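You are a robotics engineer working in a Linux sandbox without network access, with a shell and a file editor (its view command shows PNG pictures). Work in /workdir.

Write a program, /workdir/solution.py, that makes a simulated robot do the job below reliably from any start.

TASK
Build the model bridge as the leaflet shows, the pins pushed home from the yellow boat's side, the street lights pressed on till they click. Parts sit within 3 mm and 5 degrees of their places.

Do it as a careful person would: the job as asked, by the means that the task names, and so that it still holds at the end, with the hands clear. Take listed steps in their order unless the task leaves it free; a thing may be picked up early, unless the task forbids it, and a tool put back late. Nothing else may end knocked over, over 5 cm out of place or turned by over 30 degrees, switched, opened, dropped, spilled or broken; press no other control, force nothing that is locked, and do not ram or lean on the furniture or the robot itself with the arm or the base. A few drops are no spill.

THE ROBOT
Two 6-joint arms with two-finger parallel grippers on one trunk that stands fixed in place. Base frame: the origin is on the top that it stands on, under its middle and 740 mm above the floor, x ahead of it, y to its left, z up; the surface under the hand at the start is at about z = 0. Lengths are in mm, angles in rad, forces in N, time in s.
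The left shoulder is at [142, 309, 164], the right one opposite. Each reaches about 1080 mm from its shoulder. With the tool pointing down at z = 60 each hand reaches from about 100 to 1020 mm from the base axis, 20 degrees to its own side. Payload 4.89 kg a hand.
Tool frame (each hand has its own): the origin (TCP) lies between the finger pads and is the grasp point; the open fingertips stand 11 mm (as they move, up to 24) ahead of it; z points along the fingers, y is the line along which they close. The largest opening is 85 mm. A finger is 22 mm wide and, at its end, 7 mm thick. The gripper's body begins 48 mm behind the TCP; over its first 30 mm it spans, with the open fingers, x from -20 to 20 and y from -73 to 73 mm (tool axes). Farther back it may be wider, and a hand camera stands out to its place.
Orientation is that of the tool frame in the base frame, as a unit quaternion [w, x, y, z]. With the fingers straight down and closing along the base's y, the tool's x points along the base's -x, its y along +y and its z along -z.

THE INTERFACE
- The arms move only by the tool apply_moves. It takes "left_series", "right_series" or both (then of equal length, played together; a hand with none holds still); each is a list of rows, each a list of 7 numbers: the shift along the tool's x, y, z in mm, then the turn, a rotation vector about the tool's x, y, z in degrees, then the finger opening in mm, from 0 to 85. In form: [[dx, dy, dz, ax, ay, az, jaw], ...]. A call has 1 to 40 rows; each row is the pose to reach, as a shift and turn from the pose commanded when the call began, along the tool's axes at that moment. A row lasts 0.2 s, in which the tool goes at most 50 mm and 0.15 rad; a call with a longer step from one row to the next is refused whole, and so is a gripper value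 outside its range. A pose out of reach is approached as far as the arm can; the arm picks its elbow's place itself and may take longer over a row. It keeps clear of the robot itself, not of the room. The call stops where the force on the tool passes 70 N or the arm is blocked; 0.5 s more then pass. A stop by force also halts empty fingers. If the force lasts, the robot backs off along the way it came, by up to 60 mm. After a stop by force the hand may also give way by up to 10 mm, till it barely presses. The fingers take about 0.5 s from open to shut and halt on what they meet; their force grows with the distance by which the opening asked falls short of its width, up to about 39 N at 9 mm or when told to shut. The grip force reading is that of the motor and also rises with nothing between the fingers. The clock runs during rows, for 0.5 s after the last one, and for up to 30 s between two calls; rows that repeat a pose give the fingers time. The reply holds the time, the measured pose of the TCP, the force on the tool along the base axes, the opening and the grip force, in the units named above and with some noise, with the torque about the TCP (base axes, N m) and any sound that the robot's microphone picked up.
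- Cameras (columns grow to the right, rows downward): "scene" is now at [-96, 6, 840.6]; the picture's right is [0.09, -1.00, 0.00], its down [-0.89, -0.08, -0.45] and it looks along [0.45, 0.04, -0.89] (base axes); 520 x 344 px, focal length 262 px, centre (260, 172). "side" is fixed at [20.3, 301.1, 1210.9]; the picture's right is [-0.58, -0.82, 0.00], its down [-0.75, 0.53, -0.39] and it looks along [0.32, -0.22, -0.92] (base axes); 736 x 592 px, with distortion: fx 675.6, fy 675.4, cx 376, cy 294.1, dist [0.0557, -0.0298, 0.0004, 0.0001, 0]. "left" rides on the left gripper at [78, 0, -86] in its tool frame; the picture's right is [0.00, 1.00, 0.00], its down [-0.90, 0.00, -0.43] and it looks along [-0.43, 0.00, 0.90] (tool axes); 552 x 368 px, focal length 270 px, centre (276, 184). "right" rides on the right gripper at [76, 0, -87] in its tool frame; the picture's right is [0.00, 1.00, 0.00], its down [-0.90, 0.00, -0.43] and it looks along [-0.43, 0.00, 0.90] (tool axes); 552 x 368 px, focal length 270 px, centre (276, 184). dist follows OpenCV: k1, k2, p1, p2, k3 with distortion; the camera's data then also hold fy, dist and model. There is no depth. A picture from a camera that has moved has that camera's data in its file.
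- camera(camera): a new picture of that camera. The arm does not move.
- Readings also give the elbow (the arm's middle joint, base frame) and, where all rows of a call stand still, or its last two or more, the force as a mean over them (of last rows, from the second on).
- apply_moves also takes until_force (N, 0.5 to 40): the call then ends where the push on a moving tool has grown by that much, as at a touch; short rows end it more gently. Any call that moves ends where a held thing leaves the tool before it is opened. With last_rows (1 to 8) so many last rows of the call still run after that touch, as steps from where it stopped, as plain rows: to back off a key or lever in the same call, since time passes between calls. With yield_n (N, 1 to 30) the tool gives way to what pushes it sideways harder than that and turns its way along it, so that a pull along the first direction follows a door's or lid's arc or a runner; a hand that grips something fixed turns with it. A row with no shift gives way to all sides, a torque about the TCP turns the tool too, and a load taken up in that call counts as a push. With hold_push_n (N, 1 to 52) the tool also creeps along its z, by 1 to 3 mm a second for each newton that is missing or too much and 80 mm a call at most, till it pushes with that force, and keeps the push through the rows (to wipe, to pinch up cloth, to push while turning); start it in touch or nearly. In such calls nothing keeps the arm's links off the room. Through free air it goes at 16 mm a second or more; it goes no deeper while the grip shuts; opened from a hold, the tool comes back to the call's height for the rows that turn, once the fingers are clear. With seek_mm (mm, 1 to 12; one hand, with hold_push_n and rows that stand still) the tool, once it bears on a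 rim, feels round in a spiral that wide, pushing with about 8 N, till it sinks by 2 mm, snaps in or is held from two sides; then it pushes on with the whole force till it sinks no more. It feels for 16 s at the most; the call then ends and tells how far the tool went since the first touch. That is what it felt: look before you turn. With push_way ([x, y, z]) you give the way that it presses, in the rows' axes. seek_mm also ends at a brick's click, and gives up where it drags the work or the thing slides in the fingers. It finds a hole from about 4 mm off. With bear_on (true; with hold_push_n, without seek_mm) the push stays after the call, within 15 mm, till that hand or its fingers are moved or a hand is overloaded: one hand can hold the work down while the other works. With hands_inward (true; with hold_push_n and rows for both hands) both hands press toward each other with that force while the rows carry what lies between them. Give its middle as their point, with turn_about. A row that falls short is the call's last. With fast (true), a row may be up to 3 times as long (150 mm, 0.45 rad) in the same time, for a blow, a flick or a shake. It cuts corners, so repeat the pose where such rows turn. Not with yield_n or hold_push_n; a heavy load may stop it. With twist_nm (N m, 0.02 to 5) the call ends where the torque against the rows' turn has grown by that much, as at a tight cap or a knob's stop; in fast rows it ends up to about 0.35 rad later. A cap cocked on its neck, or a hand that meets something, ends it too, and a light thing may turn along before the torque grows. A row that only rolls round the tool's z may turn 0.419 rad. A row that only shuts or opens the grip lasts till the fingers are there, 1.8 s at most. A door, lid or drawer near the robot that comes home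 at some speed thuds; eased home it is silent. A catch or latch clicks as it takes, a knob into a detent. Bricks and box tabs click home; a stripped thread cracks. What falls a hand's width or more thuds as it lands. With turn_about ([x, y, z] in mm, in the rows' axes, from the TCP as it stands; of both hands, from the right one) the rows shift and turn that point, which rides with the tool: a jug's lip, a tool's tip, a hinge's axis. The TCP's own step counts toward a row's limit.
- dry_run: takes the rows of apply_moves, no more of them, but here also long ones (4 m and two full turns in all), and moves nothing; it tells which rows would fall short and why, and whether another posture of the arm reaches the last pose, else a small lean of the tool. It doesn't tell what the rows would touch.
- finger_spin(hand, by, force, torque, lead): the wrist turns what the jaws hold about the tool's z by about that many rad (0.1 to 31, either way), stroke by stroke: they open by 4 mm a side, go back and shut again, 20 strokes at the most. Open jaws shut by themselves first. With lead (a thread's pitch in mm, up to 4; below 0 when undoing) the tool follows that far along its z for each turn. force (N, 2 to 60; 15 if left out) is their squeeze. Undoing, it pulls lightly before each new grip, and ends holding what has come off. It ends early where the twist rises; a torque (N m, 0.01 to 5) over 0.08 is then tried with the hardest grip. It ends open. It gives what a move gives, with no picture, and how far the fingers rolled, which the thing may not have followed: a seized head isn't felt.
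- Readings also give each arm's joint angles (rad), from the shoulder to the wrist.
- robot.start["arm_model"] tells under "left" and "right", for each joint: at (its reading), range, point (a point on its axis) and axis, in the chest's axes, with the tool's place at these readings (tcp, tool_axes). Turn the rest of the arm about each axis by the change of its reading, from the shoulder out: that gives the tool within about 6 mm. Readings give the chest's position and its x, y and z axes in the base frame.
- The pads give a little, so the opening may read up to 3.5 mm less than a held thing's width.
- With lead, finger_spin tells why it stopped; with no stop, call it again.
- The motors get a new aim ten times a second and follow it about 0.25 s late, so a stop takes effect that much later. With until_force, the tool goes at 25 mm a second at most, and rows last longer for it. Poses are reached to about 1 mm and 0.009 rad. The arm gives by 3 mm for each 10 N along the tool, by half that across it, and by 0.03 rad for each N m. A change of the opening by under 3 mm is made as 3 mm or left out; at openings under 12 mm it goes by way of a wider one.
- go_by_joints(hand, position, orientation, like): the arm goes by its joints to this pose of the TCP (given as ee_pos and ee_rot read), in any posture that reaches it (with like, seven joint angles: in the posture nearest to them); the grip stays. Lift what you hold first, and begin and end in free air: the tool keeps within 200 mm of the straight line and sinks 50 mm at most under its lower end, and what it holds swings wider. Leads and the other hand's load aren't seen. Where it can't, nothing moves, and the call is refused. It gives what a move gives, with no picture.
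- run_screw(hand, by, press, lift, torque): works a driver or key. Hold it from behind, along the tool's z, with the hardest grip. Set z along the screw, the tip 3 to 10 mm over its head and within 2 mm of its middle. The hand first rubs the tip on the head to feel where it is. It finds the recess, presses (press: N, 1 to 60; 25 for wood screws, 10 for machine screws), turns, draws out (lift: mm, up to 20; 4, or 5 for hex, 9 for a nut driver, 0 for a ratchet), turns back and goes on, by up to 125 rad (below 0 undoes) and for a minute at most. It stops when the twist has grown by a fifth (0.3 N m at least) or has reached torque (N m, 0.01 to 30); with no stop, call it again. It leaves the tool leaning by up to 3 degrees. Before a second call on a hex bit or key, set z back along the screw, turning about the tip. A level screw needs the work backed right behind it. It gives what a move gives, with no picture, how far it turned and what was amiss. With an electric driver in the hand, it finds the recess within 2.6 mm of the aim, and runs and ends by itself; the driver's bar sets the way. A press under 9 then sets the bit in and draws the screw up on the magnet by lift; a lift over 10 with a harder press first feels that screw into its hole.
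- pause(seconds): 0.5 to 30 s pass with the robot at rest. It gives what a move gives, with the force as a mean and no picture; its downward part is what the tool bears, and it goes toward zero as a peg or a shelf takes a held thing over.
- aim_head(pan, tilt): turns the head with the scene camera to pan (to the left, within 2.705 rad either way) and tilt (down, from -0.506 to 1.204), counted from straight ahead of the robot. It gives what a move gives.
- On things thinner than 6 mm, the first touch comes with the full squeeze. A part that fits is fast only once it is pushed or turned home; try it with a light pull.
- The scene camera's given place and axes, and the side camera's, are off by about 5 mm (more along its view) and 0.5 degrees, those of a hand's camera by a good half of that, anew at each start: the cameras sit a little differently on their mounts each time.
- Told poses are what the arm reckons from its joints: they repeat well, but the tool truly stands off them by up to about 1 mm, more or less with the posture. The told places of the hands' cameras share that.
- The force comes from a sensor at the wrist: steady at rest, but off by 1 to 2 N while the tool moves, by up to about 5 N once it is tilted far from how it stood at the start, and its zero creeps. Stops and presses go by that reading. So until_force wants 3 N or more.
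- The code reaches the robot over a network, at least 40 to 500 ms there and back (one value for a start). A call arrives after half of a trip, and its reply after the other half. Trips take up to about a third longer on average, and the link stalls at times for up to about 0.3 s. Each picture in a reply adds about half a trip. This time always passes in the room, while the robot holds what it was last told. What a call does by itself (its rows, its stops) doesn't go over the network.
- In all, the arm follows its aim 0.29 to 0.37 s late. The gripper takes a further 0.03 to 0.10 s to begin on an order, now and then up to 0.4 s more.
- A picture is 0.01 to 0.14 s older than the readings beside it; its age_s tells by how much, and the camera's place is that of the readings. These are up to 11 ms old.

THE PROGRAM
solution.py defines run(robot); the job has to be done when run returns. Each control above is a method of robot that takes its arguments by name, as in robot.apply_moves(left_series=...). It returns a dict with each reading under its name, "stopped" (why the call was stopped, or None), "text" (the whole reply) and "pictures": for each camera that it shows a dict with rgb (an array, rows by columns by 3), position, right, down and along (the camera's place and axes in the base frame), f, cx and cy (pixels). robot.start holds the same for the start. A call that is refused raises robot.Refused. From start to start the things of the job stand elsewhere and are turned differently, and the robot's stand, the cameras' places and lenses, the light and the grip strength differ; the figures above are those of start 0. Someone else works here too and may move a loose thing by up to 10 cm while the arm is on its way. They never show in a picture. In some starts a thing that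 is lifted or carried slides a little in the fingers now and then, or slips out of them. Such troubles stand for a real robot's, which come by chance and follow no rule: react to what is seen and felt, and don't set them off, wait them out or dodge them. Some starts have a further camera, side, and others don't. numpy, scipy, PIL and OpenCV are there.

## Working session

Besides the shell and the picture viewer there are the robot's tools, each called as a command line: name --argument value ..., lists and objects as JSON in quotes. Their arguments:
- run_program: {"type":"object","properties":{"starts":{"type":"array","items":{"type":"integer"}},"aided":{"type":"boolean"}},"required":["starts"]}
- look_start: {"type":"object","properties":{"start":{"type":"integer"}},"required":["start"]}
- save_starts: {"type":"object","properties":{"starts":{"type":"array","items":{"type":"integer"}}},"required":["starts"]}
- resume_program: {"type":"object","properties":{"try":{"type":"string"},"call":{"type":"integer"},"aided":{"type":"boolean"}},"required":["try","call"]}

Start 0 reads:
time_s: 0.0
left_ee_pos: [435.4, 530.5, 340.0]
left_ee_rot: [0.0, 0.0, 1.0, 0.0]
left_wrist_force: [0.0, 0.0, 0.0]
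left_ft_torque: [0.0, 0.0, 0.0]
left_finger_gap: 85.2
left_grip_force: 0.0
left_joint angles: [-0.635, -0.297, 0.0, 1.836, 1.541, 1.571, -0.635]
left_elbow: [-36.0, 341.0, 571.1]
right_ee_pos: [480.1, -401.5, 322.9]
right_ee_rot: [0.0, 0.0, 1.0, -0.001]
right_wrist_force: [0.0, 0.0, 0.0]
right_ft_torque: [0.0, 0.0, 0.0]
right_finger_gap: 85.2
right_grip_force: 0.0
right_joint angles: [-0.279, -0.222, 0.0, 1.827, 1.606, 1.573, -0.281]
right_elbow: [-27.9, -387.0, 578.8]
chest position: [0.1, 0.1, 164.1]
chest axes: [[1.0, 0.0004, 0.0], [-0.0004, 1.0, 0.0], [0.0, 0.0, 1.0]]
head pan, tilt: [0.094, 1.107]
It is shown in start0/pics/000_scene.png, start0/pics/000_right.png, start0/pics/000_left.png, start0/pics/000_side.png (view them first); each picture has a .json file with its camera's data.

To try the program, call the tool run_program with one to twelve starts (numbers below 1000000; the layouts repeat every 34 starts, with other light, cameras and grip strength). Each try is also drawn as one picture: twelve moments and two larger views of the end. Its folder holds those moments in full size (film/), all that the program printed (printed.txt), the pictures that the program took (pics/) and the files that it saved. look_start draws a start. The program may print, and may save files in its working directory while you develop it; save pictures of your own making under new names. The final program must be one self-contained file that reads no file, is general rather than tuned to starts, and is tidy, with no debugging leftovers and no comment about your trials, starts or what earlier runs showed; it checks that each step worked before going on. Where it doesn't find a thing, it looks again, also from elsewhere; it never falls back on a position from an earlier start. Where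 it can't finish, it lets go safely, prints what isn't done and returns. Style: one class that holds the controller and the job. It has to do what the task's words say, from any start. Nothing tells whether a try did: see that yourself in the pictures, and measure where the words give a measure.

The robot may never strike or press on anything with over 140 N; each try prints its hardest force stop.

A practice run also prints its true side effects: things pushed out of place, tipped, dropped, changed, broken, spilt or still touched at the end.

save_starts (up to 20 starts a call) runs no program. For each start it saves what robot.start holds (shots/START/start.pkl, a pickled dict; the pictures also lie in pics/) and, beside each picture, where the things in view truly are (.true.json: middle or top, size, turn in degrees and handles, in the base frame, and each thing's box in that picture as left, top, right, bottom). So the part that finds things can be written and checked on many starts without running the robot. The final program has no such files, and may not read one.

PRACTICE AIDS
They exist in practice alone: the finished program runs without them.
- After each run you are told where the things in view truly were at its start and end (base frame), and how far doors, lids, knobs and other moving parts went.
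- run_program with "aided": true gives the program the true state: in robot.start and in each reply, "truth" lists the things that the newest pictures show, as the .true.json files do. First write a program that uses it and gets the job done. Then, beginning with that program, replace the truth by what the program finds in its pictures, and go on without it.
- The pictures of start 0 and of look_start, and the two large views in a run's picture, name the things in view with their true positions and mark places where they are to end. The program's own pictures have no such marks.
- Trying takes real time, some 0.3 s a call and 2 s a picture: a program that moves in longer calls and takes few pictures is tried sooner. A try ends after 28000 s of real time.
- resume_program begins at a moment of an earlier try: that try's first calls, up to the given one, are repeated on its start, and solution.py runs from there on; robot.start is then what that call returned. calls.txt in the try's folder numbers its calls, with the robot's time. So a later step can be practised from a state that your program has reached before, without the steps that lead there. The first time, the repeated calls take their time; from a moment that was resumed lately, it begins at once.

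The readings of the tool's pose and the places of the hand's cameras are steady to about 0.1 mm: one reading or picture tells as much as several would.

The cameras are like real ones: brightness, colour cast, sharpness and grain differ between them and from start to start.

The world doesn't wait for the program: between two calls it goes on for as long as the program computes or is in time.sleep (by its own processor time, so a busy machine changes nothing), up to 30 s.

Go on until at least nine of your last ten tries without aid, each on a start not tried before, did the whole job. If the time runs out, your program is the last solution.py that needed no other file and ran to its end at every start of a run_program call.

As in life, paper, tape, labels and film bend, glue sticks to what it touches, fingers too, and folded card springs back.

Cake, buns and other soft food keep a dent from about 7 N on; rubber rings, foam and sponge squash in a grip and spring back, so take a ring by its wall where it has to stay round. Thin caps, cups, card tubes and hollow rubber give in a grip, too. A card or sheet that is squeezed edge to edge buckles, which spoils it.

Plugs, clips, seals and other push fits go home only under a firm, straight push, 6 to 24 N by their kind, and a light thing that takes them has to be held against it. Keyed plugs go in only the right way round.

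```bash
cd /workdir && ls -laR . | head -50 && cat start0/pics/*.json; nproc; free -g; python3 -c "import sys, numpy, scipy, cv2, PIL; print(sys.version, numpy.__version__, scipy.__version__, cv2.__version__, PIL.__version__)"
```

```text
.:
total 16
drwxr-xr-x  4 agent agent 4096 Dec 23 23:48 .
drwxr-xr-x 22 root  root  4096 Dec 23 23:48 ..
drwxr-xr-x  2 agent agent 4096 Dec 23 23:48 pics
drwxr-xr-x  3 agent agent 4096 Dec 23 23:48 start0

./pics:
total 8
drwxr-xr-x 2 agent agent 4096 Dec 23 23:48 .
drwxr-xr-x 4 agent agent 4096 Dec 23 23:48 ..

./start0:
total 12
drwxr-xr-x 3 agent agent 4096 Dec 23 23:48 .
drwxr-xr-x 4 agent agent 4096 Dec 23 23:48 ..
drwxr-xr-x 2 agent agent 4096 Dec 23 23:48 pics

./start0/pics:
total 1392
drwxr-xr-x 2 agent agent   4096 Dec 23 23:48 .
drwxr-xr-x 3 agent agent   4096 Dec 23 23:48 ..
-rw-r--r-- 1 agent agent    192 Jan  1  1970 000_left.json
-rw-r--r-- 1 agent agent 307998 Jan  1  1970 000_left.png
-rw-r--r-- 1 agent agent    195 Jan  1  1970 000_right.json
-rw-r--r-- 1 agent agent 280317 Jan  1  1970 000_right.png
-rw-r--r-- 1 agent agent    191 Jan  1  1970 000_scene.json
-rw-r--r-- 1 agent agent 247872 Jan  1  1970 000_scene.png
-rw-r--r-- 1 agent agent    272 Jan  1  1970 000_side.json
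-rw-r--r-- 1 agent agent 556052 Jan  1  1970 000_side.png
{"position": [357.6, 530.2, 427.3], "right": [-0.0009, 1.0, 0.0004], "down": [0.9022, 0.0006, 0.4312], "along": [0.4312, 0.0007, -0.9022], "f": 269.9, "cx": 276.0, "cy": 184.0, "age_s": 0.019}{"position": [403.1, -402.2, 409.7], "right": [-0.0007, 1.0, -0.0019], "down": [0.9023, 0.0014, 0.4313], "along": [0.4313, -0.0014, -0.9023], "f": 269.9, "cx": 276.0, "cy": 184.0, "age_s": 0.043}{"position": [-96.0, 6.0, 840.6], "right": [0.0945, -0.9955, 0.0], "down": [-0.89, -0.0845, -0.4482], "along": [0.4462, 0.0423, -0.8939], "f": 261.8, "cx": 260.0, "cy": 172.0, "age_s": 0.034}{"position": [20.3, 301.1, 1210.9], "right": [-0.5755, -0.8178, 0.0], "down": [-0.7531, 0.53, -0.3898], "along": [0.3188, -0.2243, -0.9209], "f": 675.6, "cx": 376.0, "cy": 294.1, "fy": 675.4, "dist": [0.0557, -0.0298, 0.0004, 0.0001, 0], "model": "radial", "age_s": 0.017}2
               total        used        free      shared  buff/cache   available
Mem:               3           0           3           0           0           3
Swap:              0           0           0
3.13.15 (main, Aug  5 2026, 12:25:43) [GCC 15.3.0] 2.3.5 1.16.1 4.12.0 12.3.0
```

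View /workdir/start0/pics/000_scene.png

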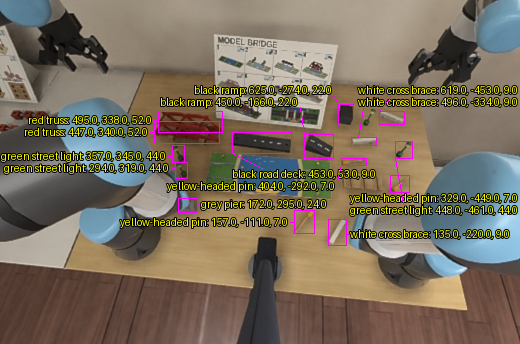

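View /workdir/start0/pics/000_side.png

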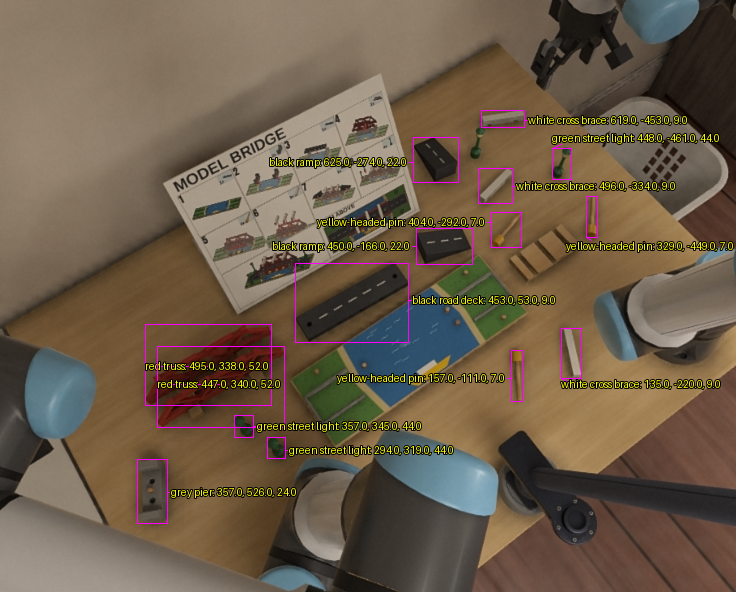

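View /workdir/start0/pics/000_left.png

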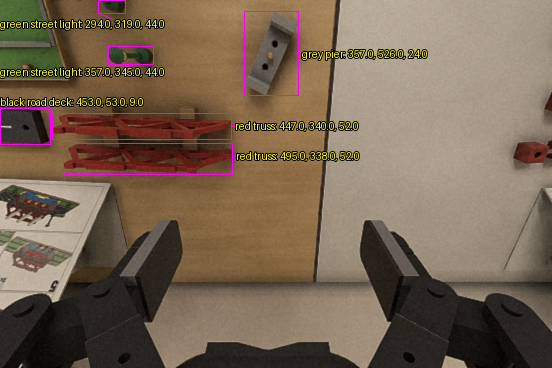

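View /workdir/start0/pics/000_right.png

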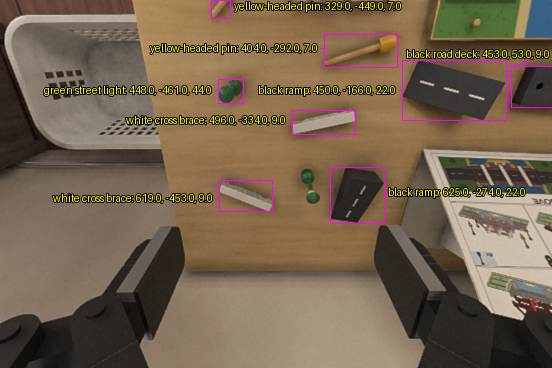

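save_starts --starts '[0,1,2,3,4,5,6,7,8,9,10,11,12,13,14,15,16,17,18,19]'

```text
shots/0: start.pkl, pics/000_scene.true.json, pics/000_right.true.json, pics/000_left.true.json, pics/000_side.true.json
shots/1: start.pkl, pics/000_scene.true.json, pics/000_right.true.json, pics/000_left.true.json, pics/000_side.true.json
shots/2: start.pkl, pics/000_scene.true.json, pics/000_right.true.json, pics/000_left.true.json, pics/000_side.true.json
shots/3: start.pkl, pics/000_scene.true.json, pics/000_right.true.json, pics/000_left.true.json, pics/000_side.true.json
shots/4: start.pkl, pics/000_scene.true.json, pics/000_right.true.json, pics/000_left.true.json, pics/000_side.true.json
shots/5: start.pkl, pics/000_scene.true.json, pics/000_right.true.json, pics/000_left.true.json, pics/000_side.true.json
shots/6: start.pkl, pics/000_scene.true.json, pics/000_right.true.json, pics/000_left.true.json, pics/000_side.true.json
shots/7: start.pkl, pics/000_scene.true.json, pics/000_right.true.json, pics/000_left.true.json, pics/000_side.true.json
shots/8: start.pkl, pics/000_scene.true.json, pics/000_right.true.json, pics/000_left.true.json, pics/000_side.true.json
shots/9: start.pkl, pics/000_scene.true.json, pics/000_right.true.json, pics/000_left.true.json, pics/000_side.true.json
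shots/10: start.pkl, pics/000_scene.true.json, pics/000_right.true.json, pics/000_left.true.json, pics/000_side.true.json
shots/11: start.pkl, pics/000_scene.true.json, pics/000_right.true.json, pics/000_left.true.json, pics/000_side.true.json
shots/12: start.pkl, pics/000_scene.true.json, pics/000_right.true.json, pics/000_left.true.json, pics/000_side.true.json
shots/13: start.pkl, pics/000_scene.true.json, pics/000_right.true.json, pics/000_left.true.json, pics/000_side.true.json
shots/14: start.pkl, pics/000_scene.true.json, pics/000_right.true.json, pics/000_left.true.json, pics/000_side.true.json
shots/15: start.pkl, pics/000_scene.true.json, pics/000_right.true.json, pics/000_left.true.json, pics/000_side.true.json
shots/16: start.pkl, pics/000_scene.true.json, pics/000_right.true.json, pics/000_left.true.json, pics/000_side.true.json
shots/17: start.pkl, pics/000_scene.true.json, pics/000_right.true.json, pics/000_left.true.json, pics/000_side.true.json
shots/18: start.pkl, pics/000_scene.true.json, pics/000_right.true.json, pics/000_left.true.json, pics/000_side.true.json
shots/19: start.pkl, pics/000_scene.true.json, pics/000_right.true.json, pics/000_left.true.json, pics/000_side.true.json
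```

save_starts --starts '[20,21,22,23,24,25,26,27,28,29,30,31,32,33,34,35,36,37,38,39]'

```text
shots/20: start.pkl, pics/000_scene.true.json, pics/000_right.true.json, pics/000_left.true.json, pics/000_side.true.json
shots/21: start.pkl, pics/000_scene.true.json, pics/000_right.true.json, pics/000_left.true.json, pics/000_side.true.json
shots/22: start.pkl, pics/000_scene.true.json, pics/000_right.true.json, pics/000_left.true.json, pics/000_side.true.json
shots/23: start.pkl, pics/000_scene.true.json, pics/000_right.true.json, pics/000_left.true.json, pics/000_side.true.json
shots/24: start.pkl, pics/000_scene.true.json, pics/000_right.true.json, pics/000_left.true.json, pics/000_side.true.json
shots/25: start.pkl, pics/000_scene.true.json, pics/000_right.true.json, pics/000_left.true.json, pics/000_side.true.json
shots/26: start.pkl, pics/000_scene.true.json, pics/000_right.true.json, pics/000_left.true.json, pics/000_side.true.json
shots/27: start.pkl, pics/000_scene.true.json, pics/000_right.true.json, pics/000_left.true.json, pics/000_side.true.json
shots/28: start.pkl, pics/000_scene.true.json, pics/000_right.true.json, pics/000_left.true.json, pics/000_side.true.json
shots/29: start.pkl, pics/000_scene.true.json, pics/000_right.true.json, pics/000_left.true.json, pics/000_side.true.json
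shots/30: start.pkl, pics/000_scene.true.json, pics/000_right.true.json, pics/000_left.true.json, pics/000_side.true.json
shots/31: start.pkl, pics/000_scene.true.json, pics/000_right.true.json, pics/000_left.true.json, pics/000_side.true.json
shots/32: start.pkl, pics/000_scene.true.json, pics/000_right.true.json, pics/000_left.true.json, pics/000_side.true.json
shots/33: start.pkl, pics/000_scene.true.json, pics/000_right.true.json, pics/000_left.true.json, pics/000_side.true.json
shots/34: start.pkl, pics/000_scene.true.json, pics/000_right.true.json, pics/000_left.true.json, pics/000_side.true.json
shots/35: start.pkl, pics/000_scene.true.json, pics/000_right.true.json, pics/000_left.true.json, pics/000_side.true.json
shots/36: start.pkl, pics/000_scene.true.json, pics/000_right.true.json, pics/000_left.true.json, pics/000_side.true.json
shots/37: start.pkl, pics/000_scene.true.json, pics/000_right.true.json, pics/000_left.true.json, pics/000_side.true.json
shots/38: start.pkl, pics/000_scene.true.json, pics/000_right.true.json, pics/000_left.true.json, pics/000_side.true.json
shots/39: start.pkl, pics/000_scene.true.json, pics/000_right.true.json, pics/000_left.true.json, pics/000_side.true.json
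```

```bash
cd /workdir && ls -R shots/0; cat shots/0/pics/000_side.true.json; echo; python3 -c "
import pickle
d=pickle.load(open('shots/0/start.pkl','rb'))
for k,v in d.items():
    if k=='pictures':
        for c,p in v.items(): print(c,{a:(b if a!='rgb' else b.shape) for a,b in p.items()})
    else: print(k,repr(v))
"; pip list 2>/dev/null; which gcc g++ cc
```

```text
shots/0:
pics
start.pkl

shots/0/pics:
000_left.json
000_left.png
000_left.true.json
000_right.json
000_right.png
000_right.true.json
000_scene.json
000_scene.png
000_scene.true.json
000_side.json
000_side.png
000_side.true.json
{"time_s": 0.0, "things": [{"name": "grey pier", "centre": [172.0, 295.0, 24.0], "size": [32.0, 94.0, 48.0], "yaw": -173.0, "tilt": 0, "foot_top_z": [0.0, 48.0]}, {"name": "grey pier", "centre": [357.0, 526.0, 24.0], "size": [32.0, 94.0, 48.0], "yaw": -116.0, "tilt": 0, "foot_top_z": [0.0, 48.0], "box": [137, 459, 167, 523]}, {"name": "black road deck", "centre": [453.0, 53.0, 9.0], "size": [222.0, 50.0, 18.0], "yaw": -94.0, "tilt": 0, "foot_top_z": [0.0, 18.0], "box": [295, 263, 408, 342]}, {"name": "red truss", "centre": [495.0, 338.0, 52.0], "size": [248.0, 8.0, 88.0], "yaw": -92.0, "tilt": 0, "foot_top_z": [8.0, 96.0], "box": [145, 324, 271, 405]}, {"name": "red truss", "centre": [447.0, 340.0, 52.0], "size": [248.0, 8.0, 88.0], "yaw": -92.0, "tilt": 0, "foot_top_z": [8.0, 96.0], "box": [157, 346, 284, 427]}, {"name": "yellow-headed pin", "centre": [157.0, -111.0, 7.0], "size": [18.0, 93.0, 18.0], "yaw": 54.0, "tilt": 4, "foot_top_z": [-5.0, 19.0], "box": [511, 350, 522, 401]}, {"name": "yellow-headed pin", "centre": [404.0, -292.0, 7.0], "size": [18.0, 93.0, 18.0], "yaw": -163.0, "tilt": 4, "foot_top_z": [-5.0, 19.0], "box": [491, 212, 521, 247]}, {"name": "yellow-headed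 pin", "centre": [329.0, -449.0, 7.0], "size": [18.0, 93.0, 18.0], "yaw": -136.0, "tilt": 4, "foot_top_z": [-5.0, 19.0], "box": [586, 196, 597, 237]}, {"name": "white cross brace", "centre": [135.0, -220.0, 9.0], "size": [14.0, 90.0, 18.0], "yaw": -120.0, "tilt": 0, "foot_top_z": [0.0, 18.0], "box": [561, 328, 581, 378]}, {"name": "white cross brace", "centre": [496.0, -334.0, 9.0], "size": [14.0, 90.0, 18.0], "yaw": 12.0, "tilt": 0, "foot_top_z": [0.0, 18.0], "box": [478, 168, 512, 203]}, {"name": "white cross brace", "centre": [619.0, -453.0, 9.0], "size": [14.0, 90.0, 18.0], "yaw": 155.0, "tilt": 0, "foot_top_z": [0.0, 18.0], "box": [481, 110, 524, 127]}, {"name": "black ramp", "centre": [450.0, -166.0, 22.0], "size": [100.0, 50.0, 44.0], "yaw": -105.0, "tilt": 0, "foot_top_z": [0.0, 44.0], "box": [416, 228, 472, 264]}, {"name": "black ramp", "centre": [625.0, -274.0, 22.0], "size": [100.0, 50.0, 44.0], "yaw": -10.0, "tilt": 0, "foot_top_z": [0.0, 44.0], "box": [413, 137, 458, 182]}, {"name": "green street light", "centre": [357.0, 345.0, 44.0], "size": [21.0, 21.0, 88.0], "yaw": 75.0, "tilt": 0, "foot_top_z": [0.0, 88.0], "box": [234, 415, 253, 437]}, {"name": "green street light", "centre": [294.0, 319.0, 44.0], "size": [21.0, 21.0, 88.0], "yaw": 50.0, "tilt": 0, "foot_top_z": [0.0, 88.0], "box": [267, 437, 285, 458]}, {"name": "green street light", "centre": [448.0, -461.0, 44.0], "size": [21.0, 21.0, 88.0], "yaw": 72.0, "tilt": 0, "foot_top_z": [0.0, 88.0], "box": [552, 148, 571, 179]}]}
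stopped None
text 'time_s: 0.0\nleft_ee_pos: [435.4, 530.5, 340.0]\nleft_ee_rot: [0.0, 0.0, 1.0, 0.0]\nleft_wrist_force: [0.0, 0.0, 0.0]\nleft_ft_torque: [0.0, 0.0, 0.0]\nleft_finger_gap: 85.2\nleft_grip_force: 0.0\nleft_joint angles: [-0.635, -0.297, 0.0, 1.836, 1.541, 1.571, -0.635]\nleft_elbow: [-36.0, 341.0, 571.1]\nright_ee_pos: [480.1, -401.5, 322.9]\nright_ee_rot: [0.0, 0.0, 1.0, -0.001]\nright_wrist_force: [0.0, 0.0, 0.0]\nright_ft_torque: [0.0, 0.0, 0.0]\nright_finger_gap: 85.2\nright_grip_force: 0.0\nright_joint angles: [-0.279, -0.222, 0.0, 1.827, 1.606, 1.573, -0.281]\nright_elbow: [-27.9, -387.0, 578.8]\nchest position: [0.1, 0.1, 164.1]\nchest axes: [[1.0, 0.0004, 0.0], [-0.0004, 1.0, 0.0], [0.0, 0.0, 1.0]]\nhead pan, tilt: [0.094, 1.107]'
time_s 0.0
left_ee_pos [435.4, 530.5, 340.0]
left_ee_rot [0.0, 0.0, 1.0, 0.0]
left_wrist_force [0.0, 0.0, 0.0]
left_ft_torque [0.0, 0.0, 0.0]
left_finger_gap 85.2
left_grip_force 0.0
left_joint angles [-0.635, -0.297, 0.0, 1.836, 1.541, 1.571, -0.635]
left_elbow [-36.0, 341.0, 571.1]
right_ee_pos [480.1, -401.5, 322.9]
right_ee_rot [0.0, 0.0, 1.0, -0.001]
right_wrist_force [0.0, 0.0, 0.0]
right_ft_torque [0.0, 0.0, 0.0]
right_finger_gap 85.2
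right_grip_force 0.0
right_joint angles [-0.279, -0.222, 0.0, 1.827, 1.606, 1.573, -0.281]
right_elbow [-27.9, -387.0, 578.8]
chest position [0.1, 0.1, 164.1]
chest axes [[1.0, 0.0004, 0.0], [-0.0004, 1.0, 0.0], [0.0, 0.0, 1.0]]
head pan, tilt [0.094, 1.107]
scene {'position': array([-96. ,   6. , 840.6]), 'right': array([ 0.0945, -0.9955,  0.    ]), 'down': array([-0.89  , -0.0845, -0.4482]), 'along': array([ 0.4462,  0.0423, -0.8939]), 'f': 261.8, 'cx': 260.0, 'cy': 172.0, 'age_s': 0.034, 'rgb': (344, 520, 3)}
right {'position': array([ 403.1, -402.2,  409.7]), 'right': array([-7.0e-04,  1.0e+00, -1.9e-03]), 'down': array([0.9023, 0.0014, 0.4313]), 'along': array([ 0.4313, -0.0014, -0.9023]), 'f': 269.9, 'cx': 276.0, 'cy': 184.0, 'age_s': 0.043, 'rgb': (368, 552, 3)}
left {'position': array([357.6, 530.2, 427.3]), 'right': array([-9.e-04,  1.e+00,  4.e-04]), 'down': array([9.022e-01, 6.000e-04, 4.312e-01]), 'along': array([ 4.312e-01,  7.000e-04, -9.022e-01]), 'f': 269.9, 'cx': 276.0, 'cy': 184.0, 'age_s': 0.019, 'rgb': (368, 552, 3)}
side {'position': array([  20.3,  301.1, 1210.9]), 'right': array([-0.5755, -0.8178,  0.    ]), 'down': array([-0.7531,  0.53  , -0.3898]), 'along': array([ 0.3188, -0.2243, -0.9209]), 'f': 675.6, 'cx': 376.0, 'cy': 294.1, 'fy': 675.4, 'dist': array([ 0.0557, -0.0298,  0.0004,  0.0001,  0.    ]), 'model': 'radial', 'age_s': 0.017, 'rgb': (592, 736, 3)}
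arm_model {'left': {'at': [-0.6353, -0.29618, 0.0, 1.83678, 1.54095, 1.5708, -0.63513], 'range': [[-2.96706, 2.96706], [-1.65806, 1.95477], [0.0, 0.0], [0.03491, 2.86234], [-1.15192, 4.76475], [-2.96706, 2.96706], [-3.05433, 3.05433]], 'point': [[60.0, 420.0, 0.0], [141.9, 308.9, 0.0], [141.9, 308.9, 0.0], [-35.7, 340.8, 406.5], [279.7, 573.3, 418.3], [355.1, 471.0, 418.3], [435.6, 530.4, 318.3]], 'axis': [[0.0, 0.0, -1.0], [-0.5934, 0.8049, 0.0], [0.0, 0.0, 0.0], [-0.5934, 0.8049, 0.0], [0.5934, -0.8049, 0.0], [0.8049, 0.5934, 0.0002], [-0.0001, -0.0001, 1.0]], 'slides': [False, False, False, False, False, False, False], 'tcp': [435.6, 530.4, 176.3], 'tool_axes': [[-1.0, -0.0001, -0.0001], [-0.0001, 1.0, 0.0001], [0.0001, 0.0001, -1.0]]}, 'right': {'at': [-0.28013, -0.22183, 0.0, 1.82753, 1.6064, 1.57254, -0.2803], 'range': [[-2.96706, 2.96706], [-1.65806, 1.95477], [0.0, 0.0], [0.03491, 2.86234], [-1.15192, 4.76475], [-2.96706, 2.96706], [-3.05433, 3.05433]], 'point': [[60.0, -420.0, 0.0], [98.1, -287.4, 0.0], [98.1, -287.4, 0.0], [-27.9, -387.4, 414.6], [348.6, -495.7, 400.9], [383.7, -373.7, 400.9], [479.8, -401.5, 301.0]], 'axis': [[0.0, 0.0, 1.0], [0.2764, 0.961, 0.0], [0.0, 0.0, 0.0], [0.2764, 0.961, 0.0], [-0.2764, -0.961, 0.0], [-0.961, 0.2764, -0.0006], [0.0001, -0.0019, -1.0]], 'slides': [False, False, False, False, False, False, False], 'tcp': [479.8, -401.8, 158.9], 'tool_axes': [[-1.0, -0.0001, -0.0001], [-0.0001, 1.0, -0.0019], [0.0001, -0.0019, -1.0]]}}which: no gcc in (/usr/local/sbin:/usr/local/bin:/usr/sbin:/usr/bin:/sbin:/bin)
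which: no g++ in (/usr/local/sbin:/usr/local/bin:/usr/sbin:/usr/bin:/sbin:/bin)
which: no cc in (/usr/local/sbin:/usr/local/bin:/usr/sbin:/usr/bin:/sbin:/bin)
```

```bash
cd /workdir && mkdir -p tools v && cat > tools/truth.py <<'E'
import json,glob,pickle
def things(s):
    out=[]
    for f in sorted(glob.glob(f'/workdir/shots/{s}/pics/*.true.json')):
        d=json.load(open(f))
        for t in d['things']:
            t=dict(t); t.pop('box',None)
            if t not in out: out.append(t)
    return out
E
python3 -c "
import sys; sys.path.insert(0,'tools')
from truth import *
import collections
for s in range(40):
    T=things(s)
    d=pickle.load(open(f'shots/{s}/start.pkl','rb'))
    c=collections.Counter((t['name'],tuple(int(x) for x in t.get('size',[]))) for t in T)
    print(s,list(d['pictures']),[ (p['rgb'].shape[:2],p['f'],'dist' in p) for p in d['pictures'].values()])
    print('    ',sorted(c.items()))
"
python3 - <<'E'
import cv2,numpy as np
im=cv2.imread('/workdir/shots/0/pics/000_side.png')
cv2.imwrite('/workdir/v/a.png',cv2.resize(im[60:540,120:640],None,fx=2.6,fy=2.6,interpolation=cv2.INTER_CUBIC))
E
```

```text
0 ['scene', 'right', 'left', 'side'] [((344, 520), 261.8, False), ((368, 552), 269.9, False), ((368, 552), 269.9, False), ((592, 736), 675.6, True)]
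     [(('black ramp', (100, 50, 44)), 2), (('black road deck', (222, 50, 18)), 1), (('green street light', (21, 21, 88)), 3), (('grey pier', (32, 94, 48)), 2), (('red truss', (248, 8, 88)), 2), (('white cross brace', (14, 90, 18)), 3), (('yellow-headed pin', (18, 93, 18)), 3)]
1 ['scene', 'right', 'left', 'side'] [((344, 520), 266.5, False), ((368, 552), 269.9, False), ((368, 552), 269.9, False), ((592, 736), 529.7, True)]
     [(('black ramp', (100, 50, 44)), 2), (('black road deck', (222, 50, 18)), 1), (('green street light', (21, 21, 88)), 3), (('grey pier', (32, 94, 48)), 2), (('red truss', (248, 8, 88)), 2), (('white cross brace', (14, 90, 18)), 3), (('yellow-headed pin', (18, 93, 18)), 3)]
2 ['scene', 'right', 'left', 'side'] [((344, 520), 252.5, False), ((368, 552), 269.9, False), ((368, 552), 269.9, False), ((592, 736), 451.3, True)]
     [(('black ramp', (100, 50, 44)), 2), (('black road deck', (222, 50, 18)), 1), (('green street light', (21, 21, 88)), 3), (('grey pier', (32, 94, 48)), 2), (('red truss', (248, 8, 88)), 2), (('white cross brace', (14, 90, 18)), 3), (('yellow-headed pin', (18, 93, 18)), 3)]
3 ['scene', 'right', 'left', 'side'] [((344, 520), 196.5, False), ((368, 552), 269.9, False), ((368, 552), 269.9, False), ((592, 736), 540.3, True)]
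     [(('black ramp', (100, 50, 44)), 2), (('black road deck', (222, 50, 18)), 1), (('green street light', (21, 21, 88)), 3), (('grey pier', (32, 94, 48)), 2), (('red truss', (248, 8, 88)), 2), (('white cross brace', (14, 90, 18)), 3), (('yellow-headed pin', (18, 93, 18)), 3)]
4 ['scene', 'right', 'left', 'side'] [((344, 520), 195.0, False), ((368, 552), 269.9, False), ((368, 552), 269.9, False), ((592, 736), 605.6, True)]
     [(('black ramp', (100, 50, 44)), 2), (('black road deck', (222, 50, 18)), 1), (('green street light', (21, 21, 88)), 3), (('grey pier', (32, 94, 48)), 2), (('red truss', (248, 8, 88)), 2), (('white cross brace', (14, 90, 18)), 3), (('yellow-headed pin', (18, 93, 18)), 3)]
5 ['scene', 'right', 'left', 'side'] [((344, 520), 234.8, False), ((368, 552), 269.9, False), ((368, 552), 269.9, False), ((592, 736), 569.9, True)]
     [(('black ramp', (100, 50, 44)), 2), (('black road deck', (222, 50, 18)), 1), (('green street light', (21, 21, 88)), 3), (('grey pier', (32, 94, 48)), 2), (('red truss', (248, 8, 88)), 2), (('white cross brace', (14, 90, 18)), 3), (('yellow-headed pin', (18, 93, 18)), 3)]
6 ['scene', 'right', 'left', 'side'] [((344, 520), 261.5, False), ((368, 552), 269.9, False), ((368, 552), 269.9, False), ((592, 736), 538.6, True)]
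     [(('black ramp', (100, 50, 44)), 2), (('black road deck', (222, 50, 18)), 1), (('green street light', (21, 21, 88)), 3), (('grey pier', (32, 94, 48)), 2), (('red truss', (248, 8, 88)), 2), (('white cross brace', (14, 90, 18)), 3), (('yellow-headed pin', (18, 93, 18)), 3)]
7 ['scene', 'right', 'left', 'side'] [((344, 520), 197.4, False), ((368, 552), 269.9, False), ((368, 552), 269.9, False), ((592, 736), 488.7, True)]
     [(('black ramp', (100, 50, 44)), 2), (('black road deck', (222, 50, 18)), 1), (('green street light', (21, 21, 88)), 3), (('grey pier', (32, 94, 48)), 2), (('red truss', (248, 8, 88)), 2), (('white cross brace', (14, 90, 18)), 3), (('yellow-headed pin', (18, 93, 18)), 3)]
8 ['scene', 'right', 'left', 'side'] [((344, 520), 236.4, False), ((368, 552), 269.9, False), ((368, 552), 269.9, False), ((592, 736), 508.1, True)]
     [(('black ramp', (100, 50, 44)), 2), (('black road deck', (222, 50, 18)), 1), (('green street light', (21, 21, 88)), 3), (('grey pier', (32, 94, 48)), 2), (('red truss', (248, 8, 88)), 2), (('white cross brace', (14, 90, 18)), 3), (('yellow-headed pin', (18, 93, 18)), 3)]
9 ['scene', 'right', 'left', 'side'] [((344, 520), 203.5, False), ((368, 552), 269.9, False), ((368, 552), 269.9, False), ((592, 736), 635.7, True)]
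     [(('black ramp', (100, 50, 44)), 2), (('black road deck', (222, 50, 18)), 1), (('green street light', (21, 21, 88)), 3), (('grey pier', (32, 94, 48)), 2), (('red truss', (248, 8, 88)), 2), (('white cross brace', (14, 90, 18)), 3), (('yellow-headed pin', (18, 93, 18)), 3)]
10 ['scene', 'right', 'left', 'side'] [((344, 520), 229.3, False), ((368, 552), 269.9, False), ((368, 552), 269.9, False), ((592, 736), 531.7, True)]
     [(('black ramp', (100, 50, 44)), 2), (('black road deck', (222, 50, 18)), 1), (('green street light', (21, 21, 88)), 3), (('grey pier', (32, 94, 48)), 2), (('red truss', (248, 8, 88)), 2), (('white cross brace', (14, 90, 18)), 3), (('yellow-headed pin', (18, 93, 18)), 3)]
11 ['scene', 'right', 'left', 'side'] [((344, 520), 197.4, False), ((368, 552), 269.9, False), ((368, 552), 269.9, False), ((592, 736), 697.6, True)]
     [(('black ramp', (100, 50, 44)), 2), (('black road deck', (222, 50, 18)), 1), (('green street light', (21, 21, 88)), 3), (('grey pier', (32, 94, 48)), 2), (('red truss', (248, 8, 88)), 2), (('white cross brace', (14, 90, 18)), 3), (('yellow-headed pin', (18, 93, 18)), 3)]
12 ['scene', 'right', 'left', 'side'] [((344, 520), 260.6, False), ((368, 552), 269.9, False), ((368, 552), 269.9, False), ((592, 736), 585.0, True)]
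     [(('black ramp', (100, 50, 44)), 2), (('black road deck', (222, 50, 18)), 1), (('green street light', (21, 21, 88)), 3), (('grey pier', (32, 94, 48)), 2), (('red truss', (248, 8, 88)), 2), (('white cross brace', (14, 90, 18)), 3), (('yellow-headed pin', (18, 93, 18)), 3)]
13 ['scene', 'right', 'left', 'side'] [((344, 520), 252.8, False), ((368, 552), 269.9, False), ((368, 552), 269.9, False), ((592, 736), 501.5, True)]
     [(('black ramp', (100, 50, 44)), 2), (('black road deck', (222, 50, 18)), 1), (('green street light', (21, 21, 88)), 3), (('grey pier', (32, 94, 48)), 2), (('red truss', (248, 8, 88)), 2), (('white cross brace', (14, 90, 18)), 3), (('yellow-headed pin', (18, 93, 18)), 3)]
14 ['scene', 'right', 'left', 'side'] [((344, 520), 216.0, False), ((368, 552), 269.9, False), ((368, 552), 269.9, False), ((592, 736), 624.2, True)]
     [(('black ramp', (100, 50, 44)), 2), (('black road deck', (222, 50, 18)), 1), (('green street light', (21, 21, 88)), 3), (('grey pier', (32, 94, 48)), 2), (('red truss', (248, 8, 88)), 2), (('white cross brace', (14, 90, 18)), 3), (('yellow-headed pin', (18, 93, 18)), 3)]
15 ['scene', 'right', 'left', 'side'] [((344, 520), 216.7, False), ((368, 552), 269.9, False), ((368, 552), 269.9, False), ((592, 736), 620.0, True)]
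     [(('black ramp', (100, 50, 44)), 2), (('black road deck', (222, 50, 18)), 1), (('green street light', (21, 21, 88)), 3), (('grey pier', (32, 94, 48)), 2), (('red truss', (248, 8, 88)), 2), (('white cross brace', (14, 90, 18)), 3), (('yellow-headed pin', (18, 93, 18)), 3)]
16 ['scene', 'right', 'left', 'side'] [((344, 520), 195.7, False), ((368, 552), 269.9, False), ((368, 552), 269.9, False), ((592, 736), 630.5, True)]
     [(('black ramp', (100, 50, 44)), 2), (('black road deck', (222, 50, 18)), 1), (('green street light', (21, 21, 88)), 3), (('grey pier', (32, 94, 48)), 2), (('red truss', (248, 8, 88)), 2), (('white cross brace', (14, 90, 18)), 3), (('yellow-headed pin', (18, 93, 18)), 3)]
17 ['scene', 'right', 'left', 'side'] [((344, 520), 240.3, False), ((368, 552), 269.9, False), ((368, 552), 269.9, False), ((592, 736), 573.7, True)]
     [(('black ramp', (100, 50, 44)), 2), (('black road deck', (222, 50, 18)), 1), (('green street light', (21, 21, 88)), 3), (('grey pier', (32, 94, 48)), 2), (('red truss', (248, 8, 88)), 2), (('white cross brace', (14, 90, 18)), 3), (('yellow-headed pin', (18, 93, 18)), 3)]
18 ['scene', 'right', 'left', 'side'] [((344, 520), 250.3, False), ((368, 552), 269.9, False), ((368, 552), 269.9, False), ((592, 736), 604.7, True)]
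     [(('black ramp', (100, 50, 44)), 2), (('black road deck', (222, 50, 18)), 1), (('green street light', (21, 21, 88)), 3), (('grey pier', (32, 94, 48)), 2), (('red truss', (248, 8, 88)), 2), (('white cross brace', (14, 90, 18)), 3), (('yellow-headed pin', (18, 93, 18)), 3)]
19 ['scene', 'right', 'left', 'side'] [((344, 520), 199.3, False), ((368, 552), 269.9, False), ((368, 552), 269.9, False), ((592, 736), 446.0, True)]
     [(('black ramp', (100, 50, 44)), 2), (('black road deck', (222, 50, 18)), 1), (('green street light', (21, 21, 88)), 3), (('grey pier', (32, 94, 48)), 2), (('red truss', (248, 8, 88)), 2), (('white cross brace', (14, 90, 18)), 3), (('yellow-headed pin', (18, 93, 18)), 3)]
20 ['scene', 'right', 'left', 'side'] [((344, 520), 231.4, False), ((368, 552), 269.9, False), ((368, 552), 269.9, False), ((592, 736), 477.0, True)]
     [(('black ramp', (100, 50, 44)), 2), (('black road deck', (222, 50, 18)), 1), (('green street light', (21, 21, 88)), 3), (('grey pier', (32, 94, 48)), 2), (('red truss', (248, 8, 88)), 2), (('white cross brace', (14, 90, 18)), 3), (('yellow-headed pin', (18, 93, 18)), 3)]
21 ['scene', 'right', 'left', 'side'] [((344, 520), 251.7, False), ((368, 552), 269.9, False), ((368, 552), 269.9, False), ((592, 736), 583.0, True)]
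     [(('black ramp', (100, 50, 44)), 2), (('black road deck', (222, 50, 18)), 1), (('green street light', (21, 21, 88)), 3), (('grey pier', (32, 94, 48)), 2), (('red truss', (248, 8, 88)), 2), (('white cross brace', (14, 90, 18)), 3), (('yellow-headed pin', (18, 93, 18)), 3)]
22 ['scene', 'right', 'left', 'side'] [((344, 520), 266.5, False), ((368, 552), 269.9, False), ((368, 552), 269.9, False), ((592, 736), 405.0, True)]
     [(('black ramp', (100, 50, 44)), 2), (('black road deck', (222, 50, 18)), 1), (('green street light', (21, 21, 88)), 3), (('grey pier', (32, 94, 48)), 2), (('red truss', (248, 8, 88)), 2), (('white cross brace', (14, 90, 18)), 3), (('yellow-headed pin', (18, 93, 18)), 3)]
23 ['scene', 'right', 'left', 'side'] [((344, 520), 259.2, False), ((368, 552), 269.9, False), ((368, 552), 269.9, False), ((592, 736), 665.6, True)]
     [(('black ramp', (100, 50, 44)), 2), (('black road deck', (222, 50, 18)), 1), (('green street light', (21, 21, 88)), 3), (('grey pier', (32, 94, 48)), 2), (('red truss', (248, 8, 88)), 2), (('white cross brace', (14, 90, 18)), 3), (('yellow-headed pin', (18, 93, 18)), 3)]
24 ['scene', 'right', 'left', 'side'] [((344, 520), 244.9, False), ((368, 552), 269.9, False), ((368, 552), 269.9, False), ((592, 736), 572.9, True)]
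     [(('black ramp', (100, 50, 44)), 2), (('black road deck', (222, 50, 18)), 1), (('green street light', (21, 21, 88)), 3), (('grey pier', (32, 94, 48)), 2), (('red truss', (248, 8, 88)), 2), (('white cross brace', (14, 90, 18)), 3), (('yellow-headed pin', (18, 93, 18)), 3)]
25 ['scene', 'right', 'left', 'side'] [((344, 520), 219.0, False), ((368, 552), 269.9, False), ((368, 552), 269.9, False), ((592, 736), 693.5, True)]
     [(('black ramp', (100, 50, 44)), 2), (('black road deck', (222, 50, 18)), 1), (('green street light', (21, 21, 88)), 3), (('grey pier', (32, 94, 48)), 2), (('red truss', (248, 8, 88)), 2), (('white cross brace', (14, 90, 18)), 3), (('yellow-headed pin', (18, 93, 18)), 3)]
26 ['scene', 'right', 'left', 'side'] [((344, 520), 208.4, False), ((368, 552), 269.9, False), ((368, 552), 269.9, False), ((592, 736), 637.5, True)]
     [(('black ramp', (100, 50, 44)), 2), (('black road deck', (222, 50, 18)), 1), (('green street light', (21, 21, 88)), 3), (('grey pier', (32, 94, 48)), 2), (('red truss', (248, 8, 88)), 2), (('white cross brace', (14, 90, 18)), 3), (('yellow-headed pin', (18, 93, 18)), 3)]
27 ['scene', 'right', 'left', 'side'] [((344, 520), 198.8, False), ((368, 552), 269.9, False), ((368, 552), 269.9, False), ((592, 736), 667.2, True)]
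     [(('black ramp', (100, 50, 44)), 2), (('black road deck', (222, 50, 18)), 1), (('green street light', (21, 21, 88)), 3), (('grey pier', (32, 94, 48)), 2), (('red truss', (248, 8, 88)), 2), (('white cross brace', (14, 90, 18)), 3), (('yellow-headed pin', (18, 93, 18)), 3)]
28 ['scene', 'right', 'left', 'side'] [((344, 520), 259.4, False), ((368, 552), 269.9, False), ((368, 552), 269.9, False), ((592, 736), 571.0, True)]
     [(('black ramp', (100, 50, 44)), 2), (('black road deck', (222, 50, 18)), 1), (('green street light', (21, 21, 88)), 3), (('grey pier', (32, 94, 48)), 2), (('red truss', (248, 8, 88)), 2), (('white cross brace', (14, 90, 18)), 3), (('yellow-headed pin', (18, 93, 18)), 3)]
29 ['scene', 'right', 'left', 'side'] [((344, 520), 203.2, False), ((368, 552), 269.9, False), ((368, 552), 269.9, False), ((592, 736), 516.7, True)]
     [(('black ramp', (100, 50, 44)), 2), (('black road deck', (222, 50, 18)), 1), (('green street light', (21, 21, 88)), 3), (('grey pier', (32, 94, 48)), 2), (('red truss', (248, 8, 88)), 2), (('white cross brace', (14, 90, 18)), 3), (('yellow-headed pin', (18, 93, 18)), 3)]
30 ['scene', 'right', 'left', 'side'] [((344, 520), 269.0, False), ((368, 552), 269.9, False), ((368, 552), 269.9, False), ((592, 736), 580.3, True)]
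     [(('black ramp', (100, 50, 44)), 2), (('black road deck', (222, 50, 18)), 1), (('green street light', (21, 21, 88)), 3), (('grey pier', (32, 94, 48)), 2), (('red truss', (248, 8, 88)), 2), (('white cross brace', (14, 90, 18)), 3), (('yellow-headed pin', (18, 93, 18)), 3)]
31 ['scene', 'right', 'left', 'side'] [((344, 520), 198.0, False), ((368, 552), 269.9, False), ((368, 552), 269.9, False), ((592, 736), 642.7, True)]
     [(('black ramp', (100, 50, 44)), 2), (('black road deck', (222, 50, 18)), 1), (('green street light', (21, 21, 88)), 3), (('grey pier', (32, 94, 48)), 2), (('red truss', (248, 8, 88)), 2), (('white cross brace', (14, 90, 18)), 3), (('yellow-headed pin', (18, 93, 18)), 3)]
32 ['scene', 'right', 'left', 'side'] [((344, 520), 205.3, False), ((368, 552), 269.9, False), ((368, 552), 269.9, False), ((592, 736), 588.0, True)]
     [(('black ramp', (100, 50, 44)), 2), (('black road deck', (222, 50, 18)), 1), (('green street light', (21, 21, 88)), 4), (('grey pier', (32, 94, 48)), 2), (('red truss', (248, 8, 88)), 2), (('white cross brace', (14, 90, 18)), 2), (('yellow-headed pin', (18, 93, 18)), 3)]
33 ['scene', 'right', 'left', 'side'] [((344, 520), 263.6, False), ((368, 552), 269.9, False), ((368, 552), 269.9, False), ((592, 736), 649.3, True)]
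     [(('black ramp', (100, 50, 44)), 2), (('black road deck', (222, 50, 18)), 1), (('green street light', (21, 21, 88)), 3), (('grey pier', (32, 94, 48)), 2), (('red truss', (248, 8, 88)), 2), (('white cross brace', (14, 90, 18)), 3), (('yellow-headed pin', (18, 93, 18)), 3)]
34 ['scene', 'right', 'left', 'side'] [((344, 520), 227.9, False), ((368, 552), 269.9, False), ((368, 552), 269.9, False), ((592, 736), 624.2, True)]
     [(('black ramp', (100, 50, 44)), 2), (('black road deck', (222, 50, 18)), 1), (('green street light', (21, 21, 88)), 3), (('grey pier', (32, 94, 48)), 2), (('red truss', (248, 8, 88)), 2), (('white cross brace', (14, 90, 18)), 3), (('yellow-headed pin', (18, 93, 18)), 3)]
35 ['scene', 'right', 'left', 'side'] [((344, 520), 204.3, False), ((368, 552), 269.9, False), ((368, 552), 269.9, False), ((592, 736), 485.9, True)]
     [(('black ramp', (100, 50, 44)), 2), (('black road deck', (222, 50, 18)), 1), (('green street light', (21, 21, 88)), 4), (('grey pier', (32, 94, 48)), 1), (('red truss', (248, 8, 88)), 2), (('white cross brace', (14, 90, 18)), 3), (('yellow-headed pin', (18, 93, 18)), 3)]
36 ['scene', 'right', 'left', 'side'] [((344, 520), 264.2, False), ((368, 552), 269.9, False), ((368, 552), 269.9, False), ((592, 736), 698.7, True)]
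     [(('black ramp', (100, 50, 44)), 2), (('black road deck', (222, 50, 18)), 1), (('green street light', (21, 21, 88)), 3), (('grey pier', (32, 94, 48)), 2), (('red truss', (248, 8, 88)), 2), (('white cross brace', (14, 90, 18)), 3), (('yellow-headed pin', (18, 93, 18)), 3)]
37 ['scene', 'right', 'left', 'side'] [((344, 520), 259.7, False), ((368, 552), 269.9, False), ((368, 552), 269.9, False), ((592, 736), 701.1, True)]
     [(('black ramp', (100, 50, 44)), 2), (('black road deck', (222, 50, 18)), 1), (('green street light', (21, 21, 88)), 3), (('grey pier', (32, 94, 48)), 2), (('red truss', (248, 8, 88)), 2), (('white cross brace', (14, 90, 18)), 3), (('yellow-headed pin', (18, 93, 18)), 3)]
38 ['scene', 'right', 'left', 'side'] [((344, 520), 210.9, False), ((368, 552), 269.9, False), ((368, 552), 269.9, False), ((592, 736), 677.7, True)]
     [(('black ramp', (100, 50, 44)), 2), (('black road deck', (222, 50, 18)), 1), (('green street light', (21, 21, 88)), 3), (('grey pier', (32, 94, 48)), 2), (('red truss', (248, 8, 88)), 2), (('white cross brace', (14, 90, 18)), 3), (('yellow-headed pin', (18, 93, 18)), 3)]
39 ['scene', 'right', 'left', 'side'] [((344, 520), 257.5, False), ((368, 552), 269.9, False), ((368, 552), 269.9, False), ((592, 736), 772.7, True)]
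     [(('black ramp', (100, 50, 44)), 2), (('black road deck', (222, 50, 18)), 1), (('green street light', (21, 21, 88)), 3), (('grey pier', (32, 94, 48)), 2), (('red truss', (248, 8, 88)), 2), (('white cross brace', (14, 90, 18)), 3), (('yellow-headed pin', (18, 93, 18)), 3)]
```

View /workdir/v/a.png

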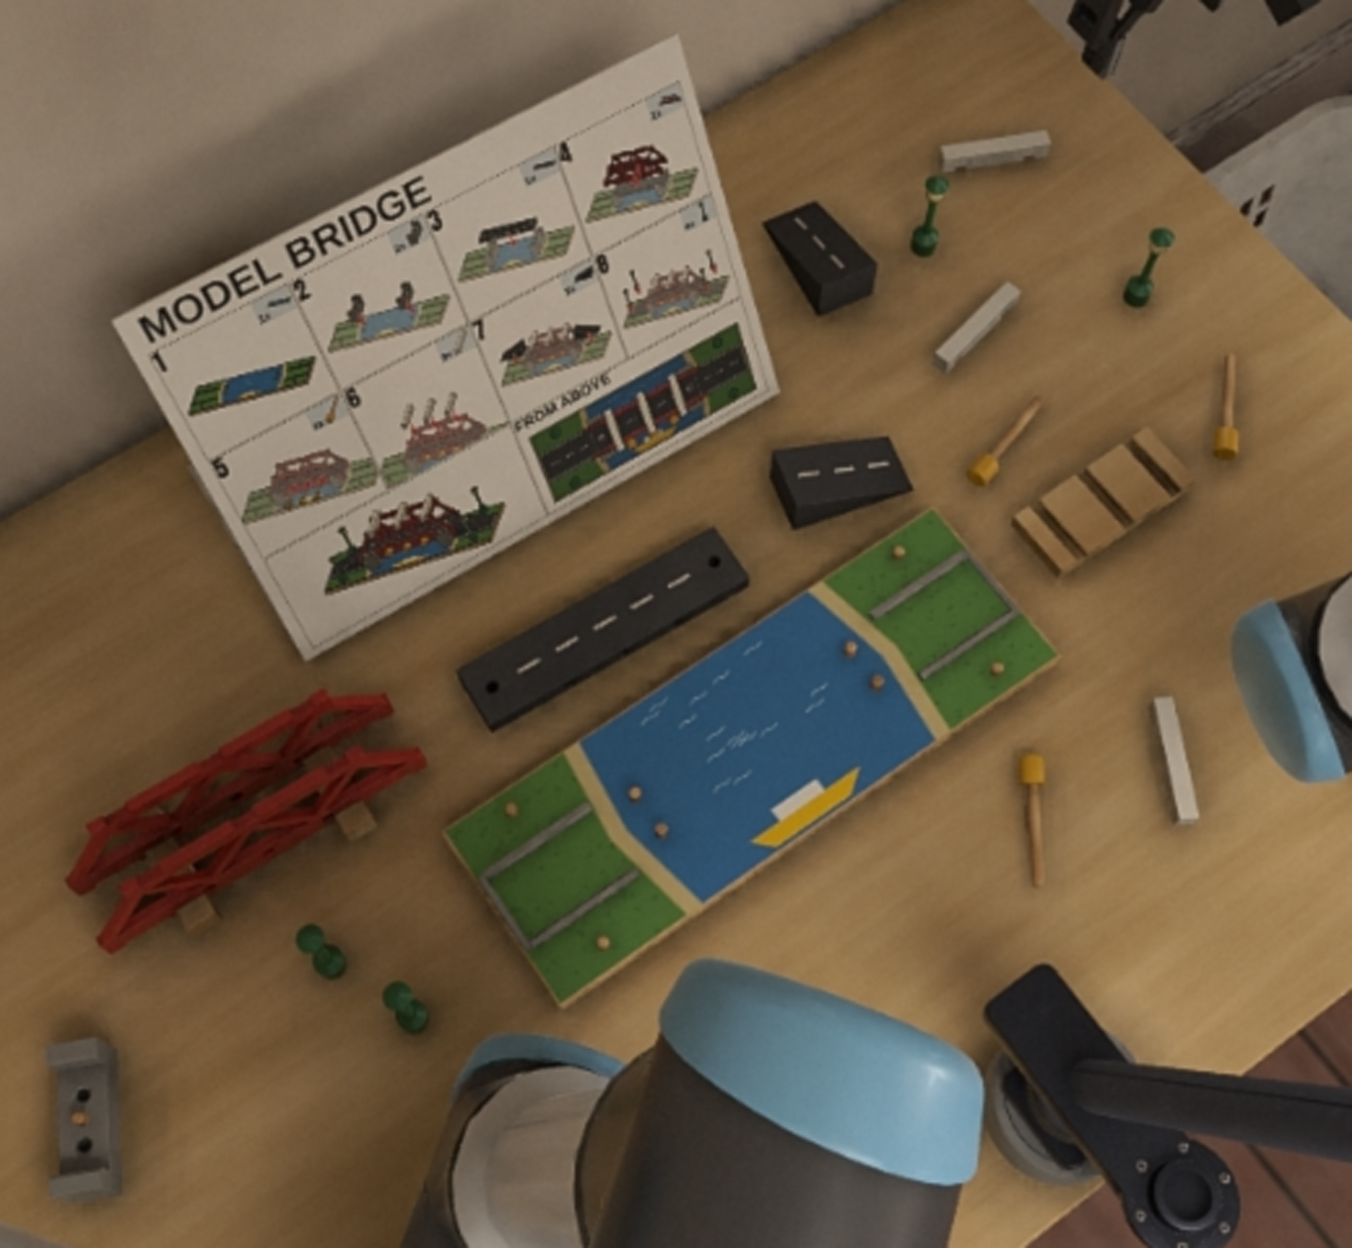

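```bash
cd /workdir && cat > tools/cam.py <<'E'
import numpy as np, cv2
def project(p,X):
    X=np.asarray(X,float)-np.asarray(p['position'])
    z=X@np.asarray(p['along']); x=X@np.asarray(p['right'])/z; y=X@np.asarray(p['down'])/z
    if 'dist' in p:
        k1,k2,p1,p2,k3=p['dist']; r2=x*x+y*y; k=1+k1*r2+k2*r2*r2+k3*r2**3
        x,y=x*k+2*p1*x*y+p2*(r2+2*x*x), y*k+p1*(r2+2*y*y)+2*p2*x*y
    return np.stack([p['f']*x+p['cx'],p.get('fy',p['f'])*y+p['cy']],-1)
def ortho(p,x0=-100,x1=800,y0=-700,y1=700,res=2,z=0):
    xs=np.arange(x1,x0,-res); ys=np.arange(y1,y0,-res)
    X=np.stack(np.broadcast_arrays(xs[:,None],ys[None,:],z),-1)
    uv=project(p,X).astype(np.float32)-0.5
    return cv2.remap(p['rgb'],uv[...,0],uv[...,1],cv2.INTER_CUBIC)
E
python3 - <<'E'
import sys; sys.path.insert(0,'tools')
from cam import *; import pickle
ims=[]
for s in range(1,13):
    d=pickle.load(open(f'shots/{s}/start.pkl','rb'))
    o=ortho(d['pictures']['side'],res=2.2).copy()
    cv2.putText(o,str(s),(5,25),0,0.9,(255,255,0),2)
    ims.append(o)
cv2.imwrite('v/a.png',np.vstack([np.hstack(ims[i:i+3]) for i in range(0,12,3)])[...,::-1])
E
```

```text
(no output)
```

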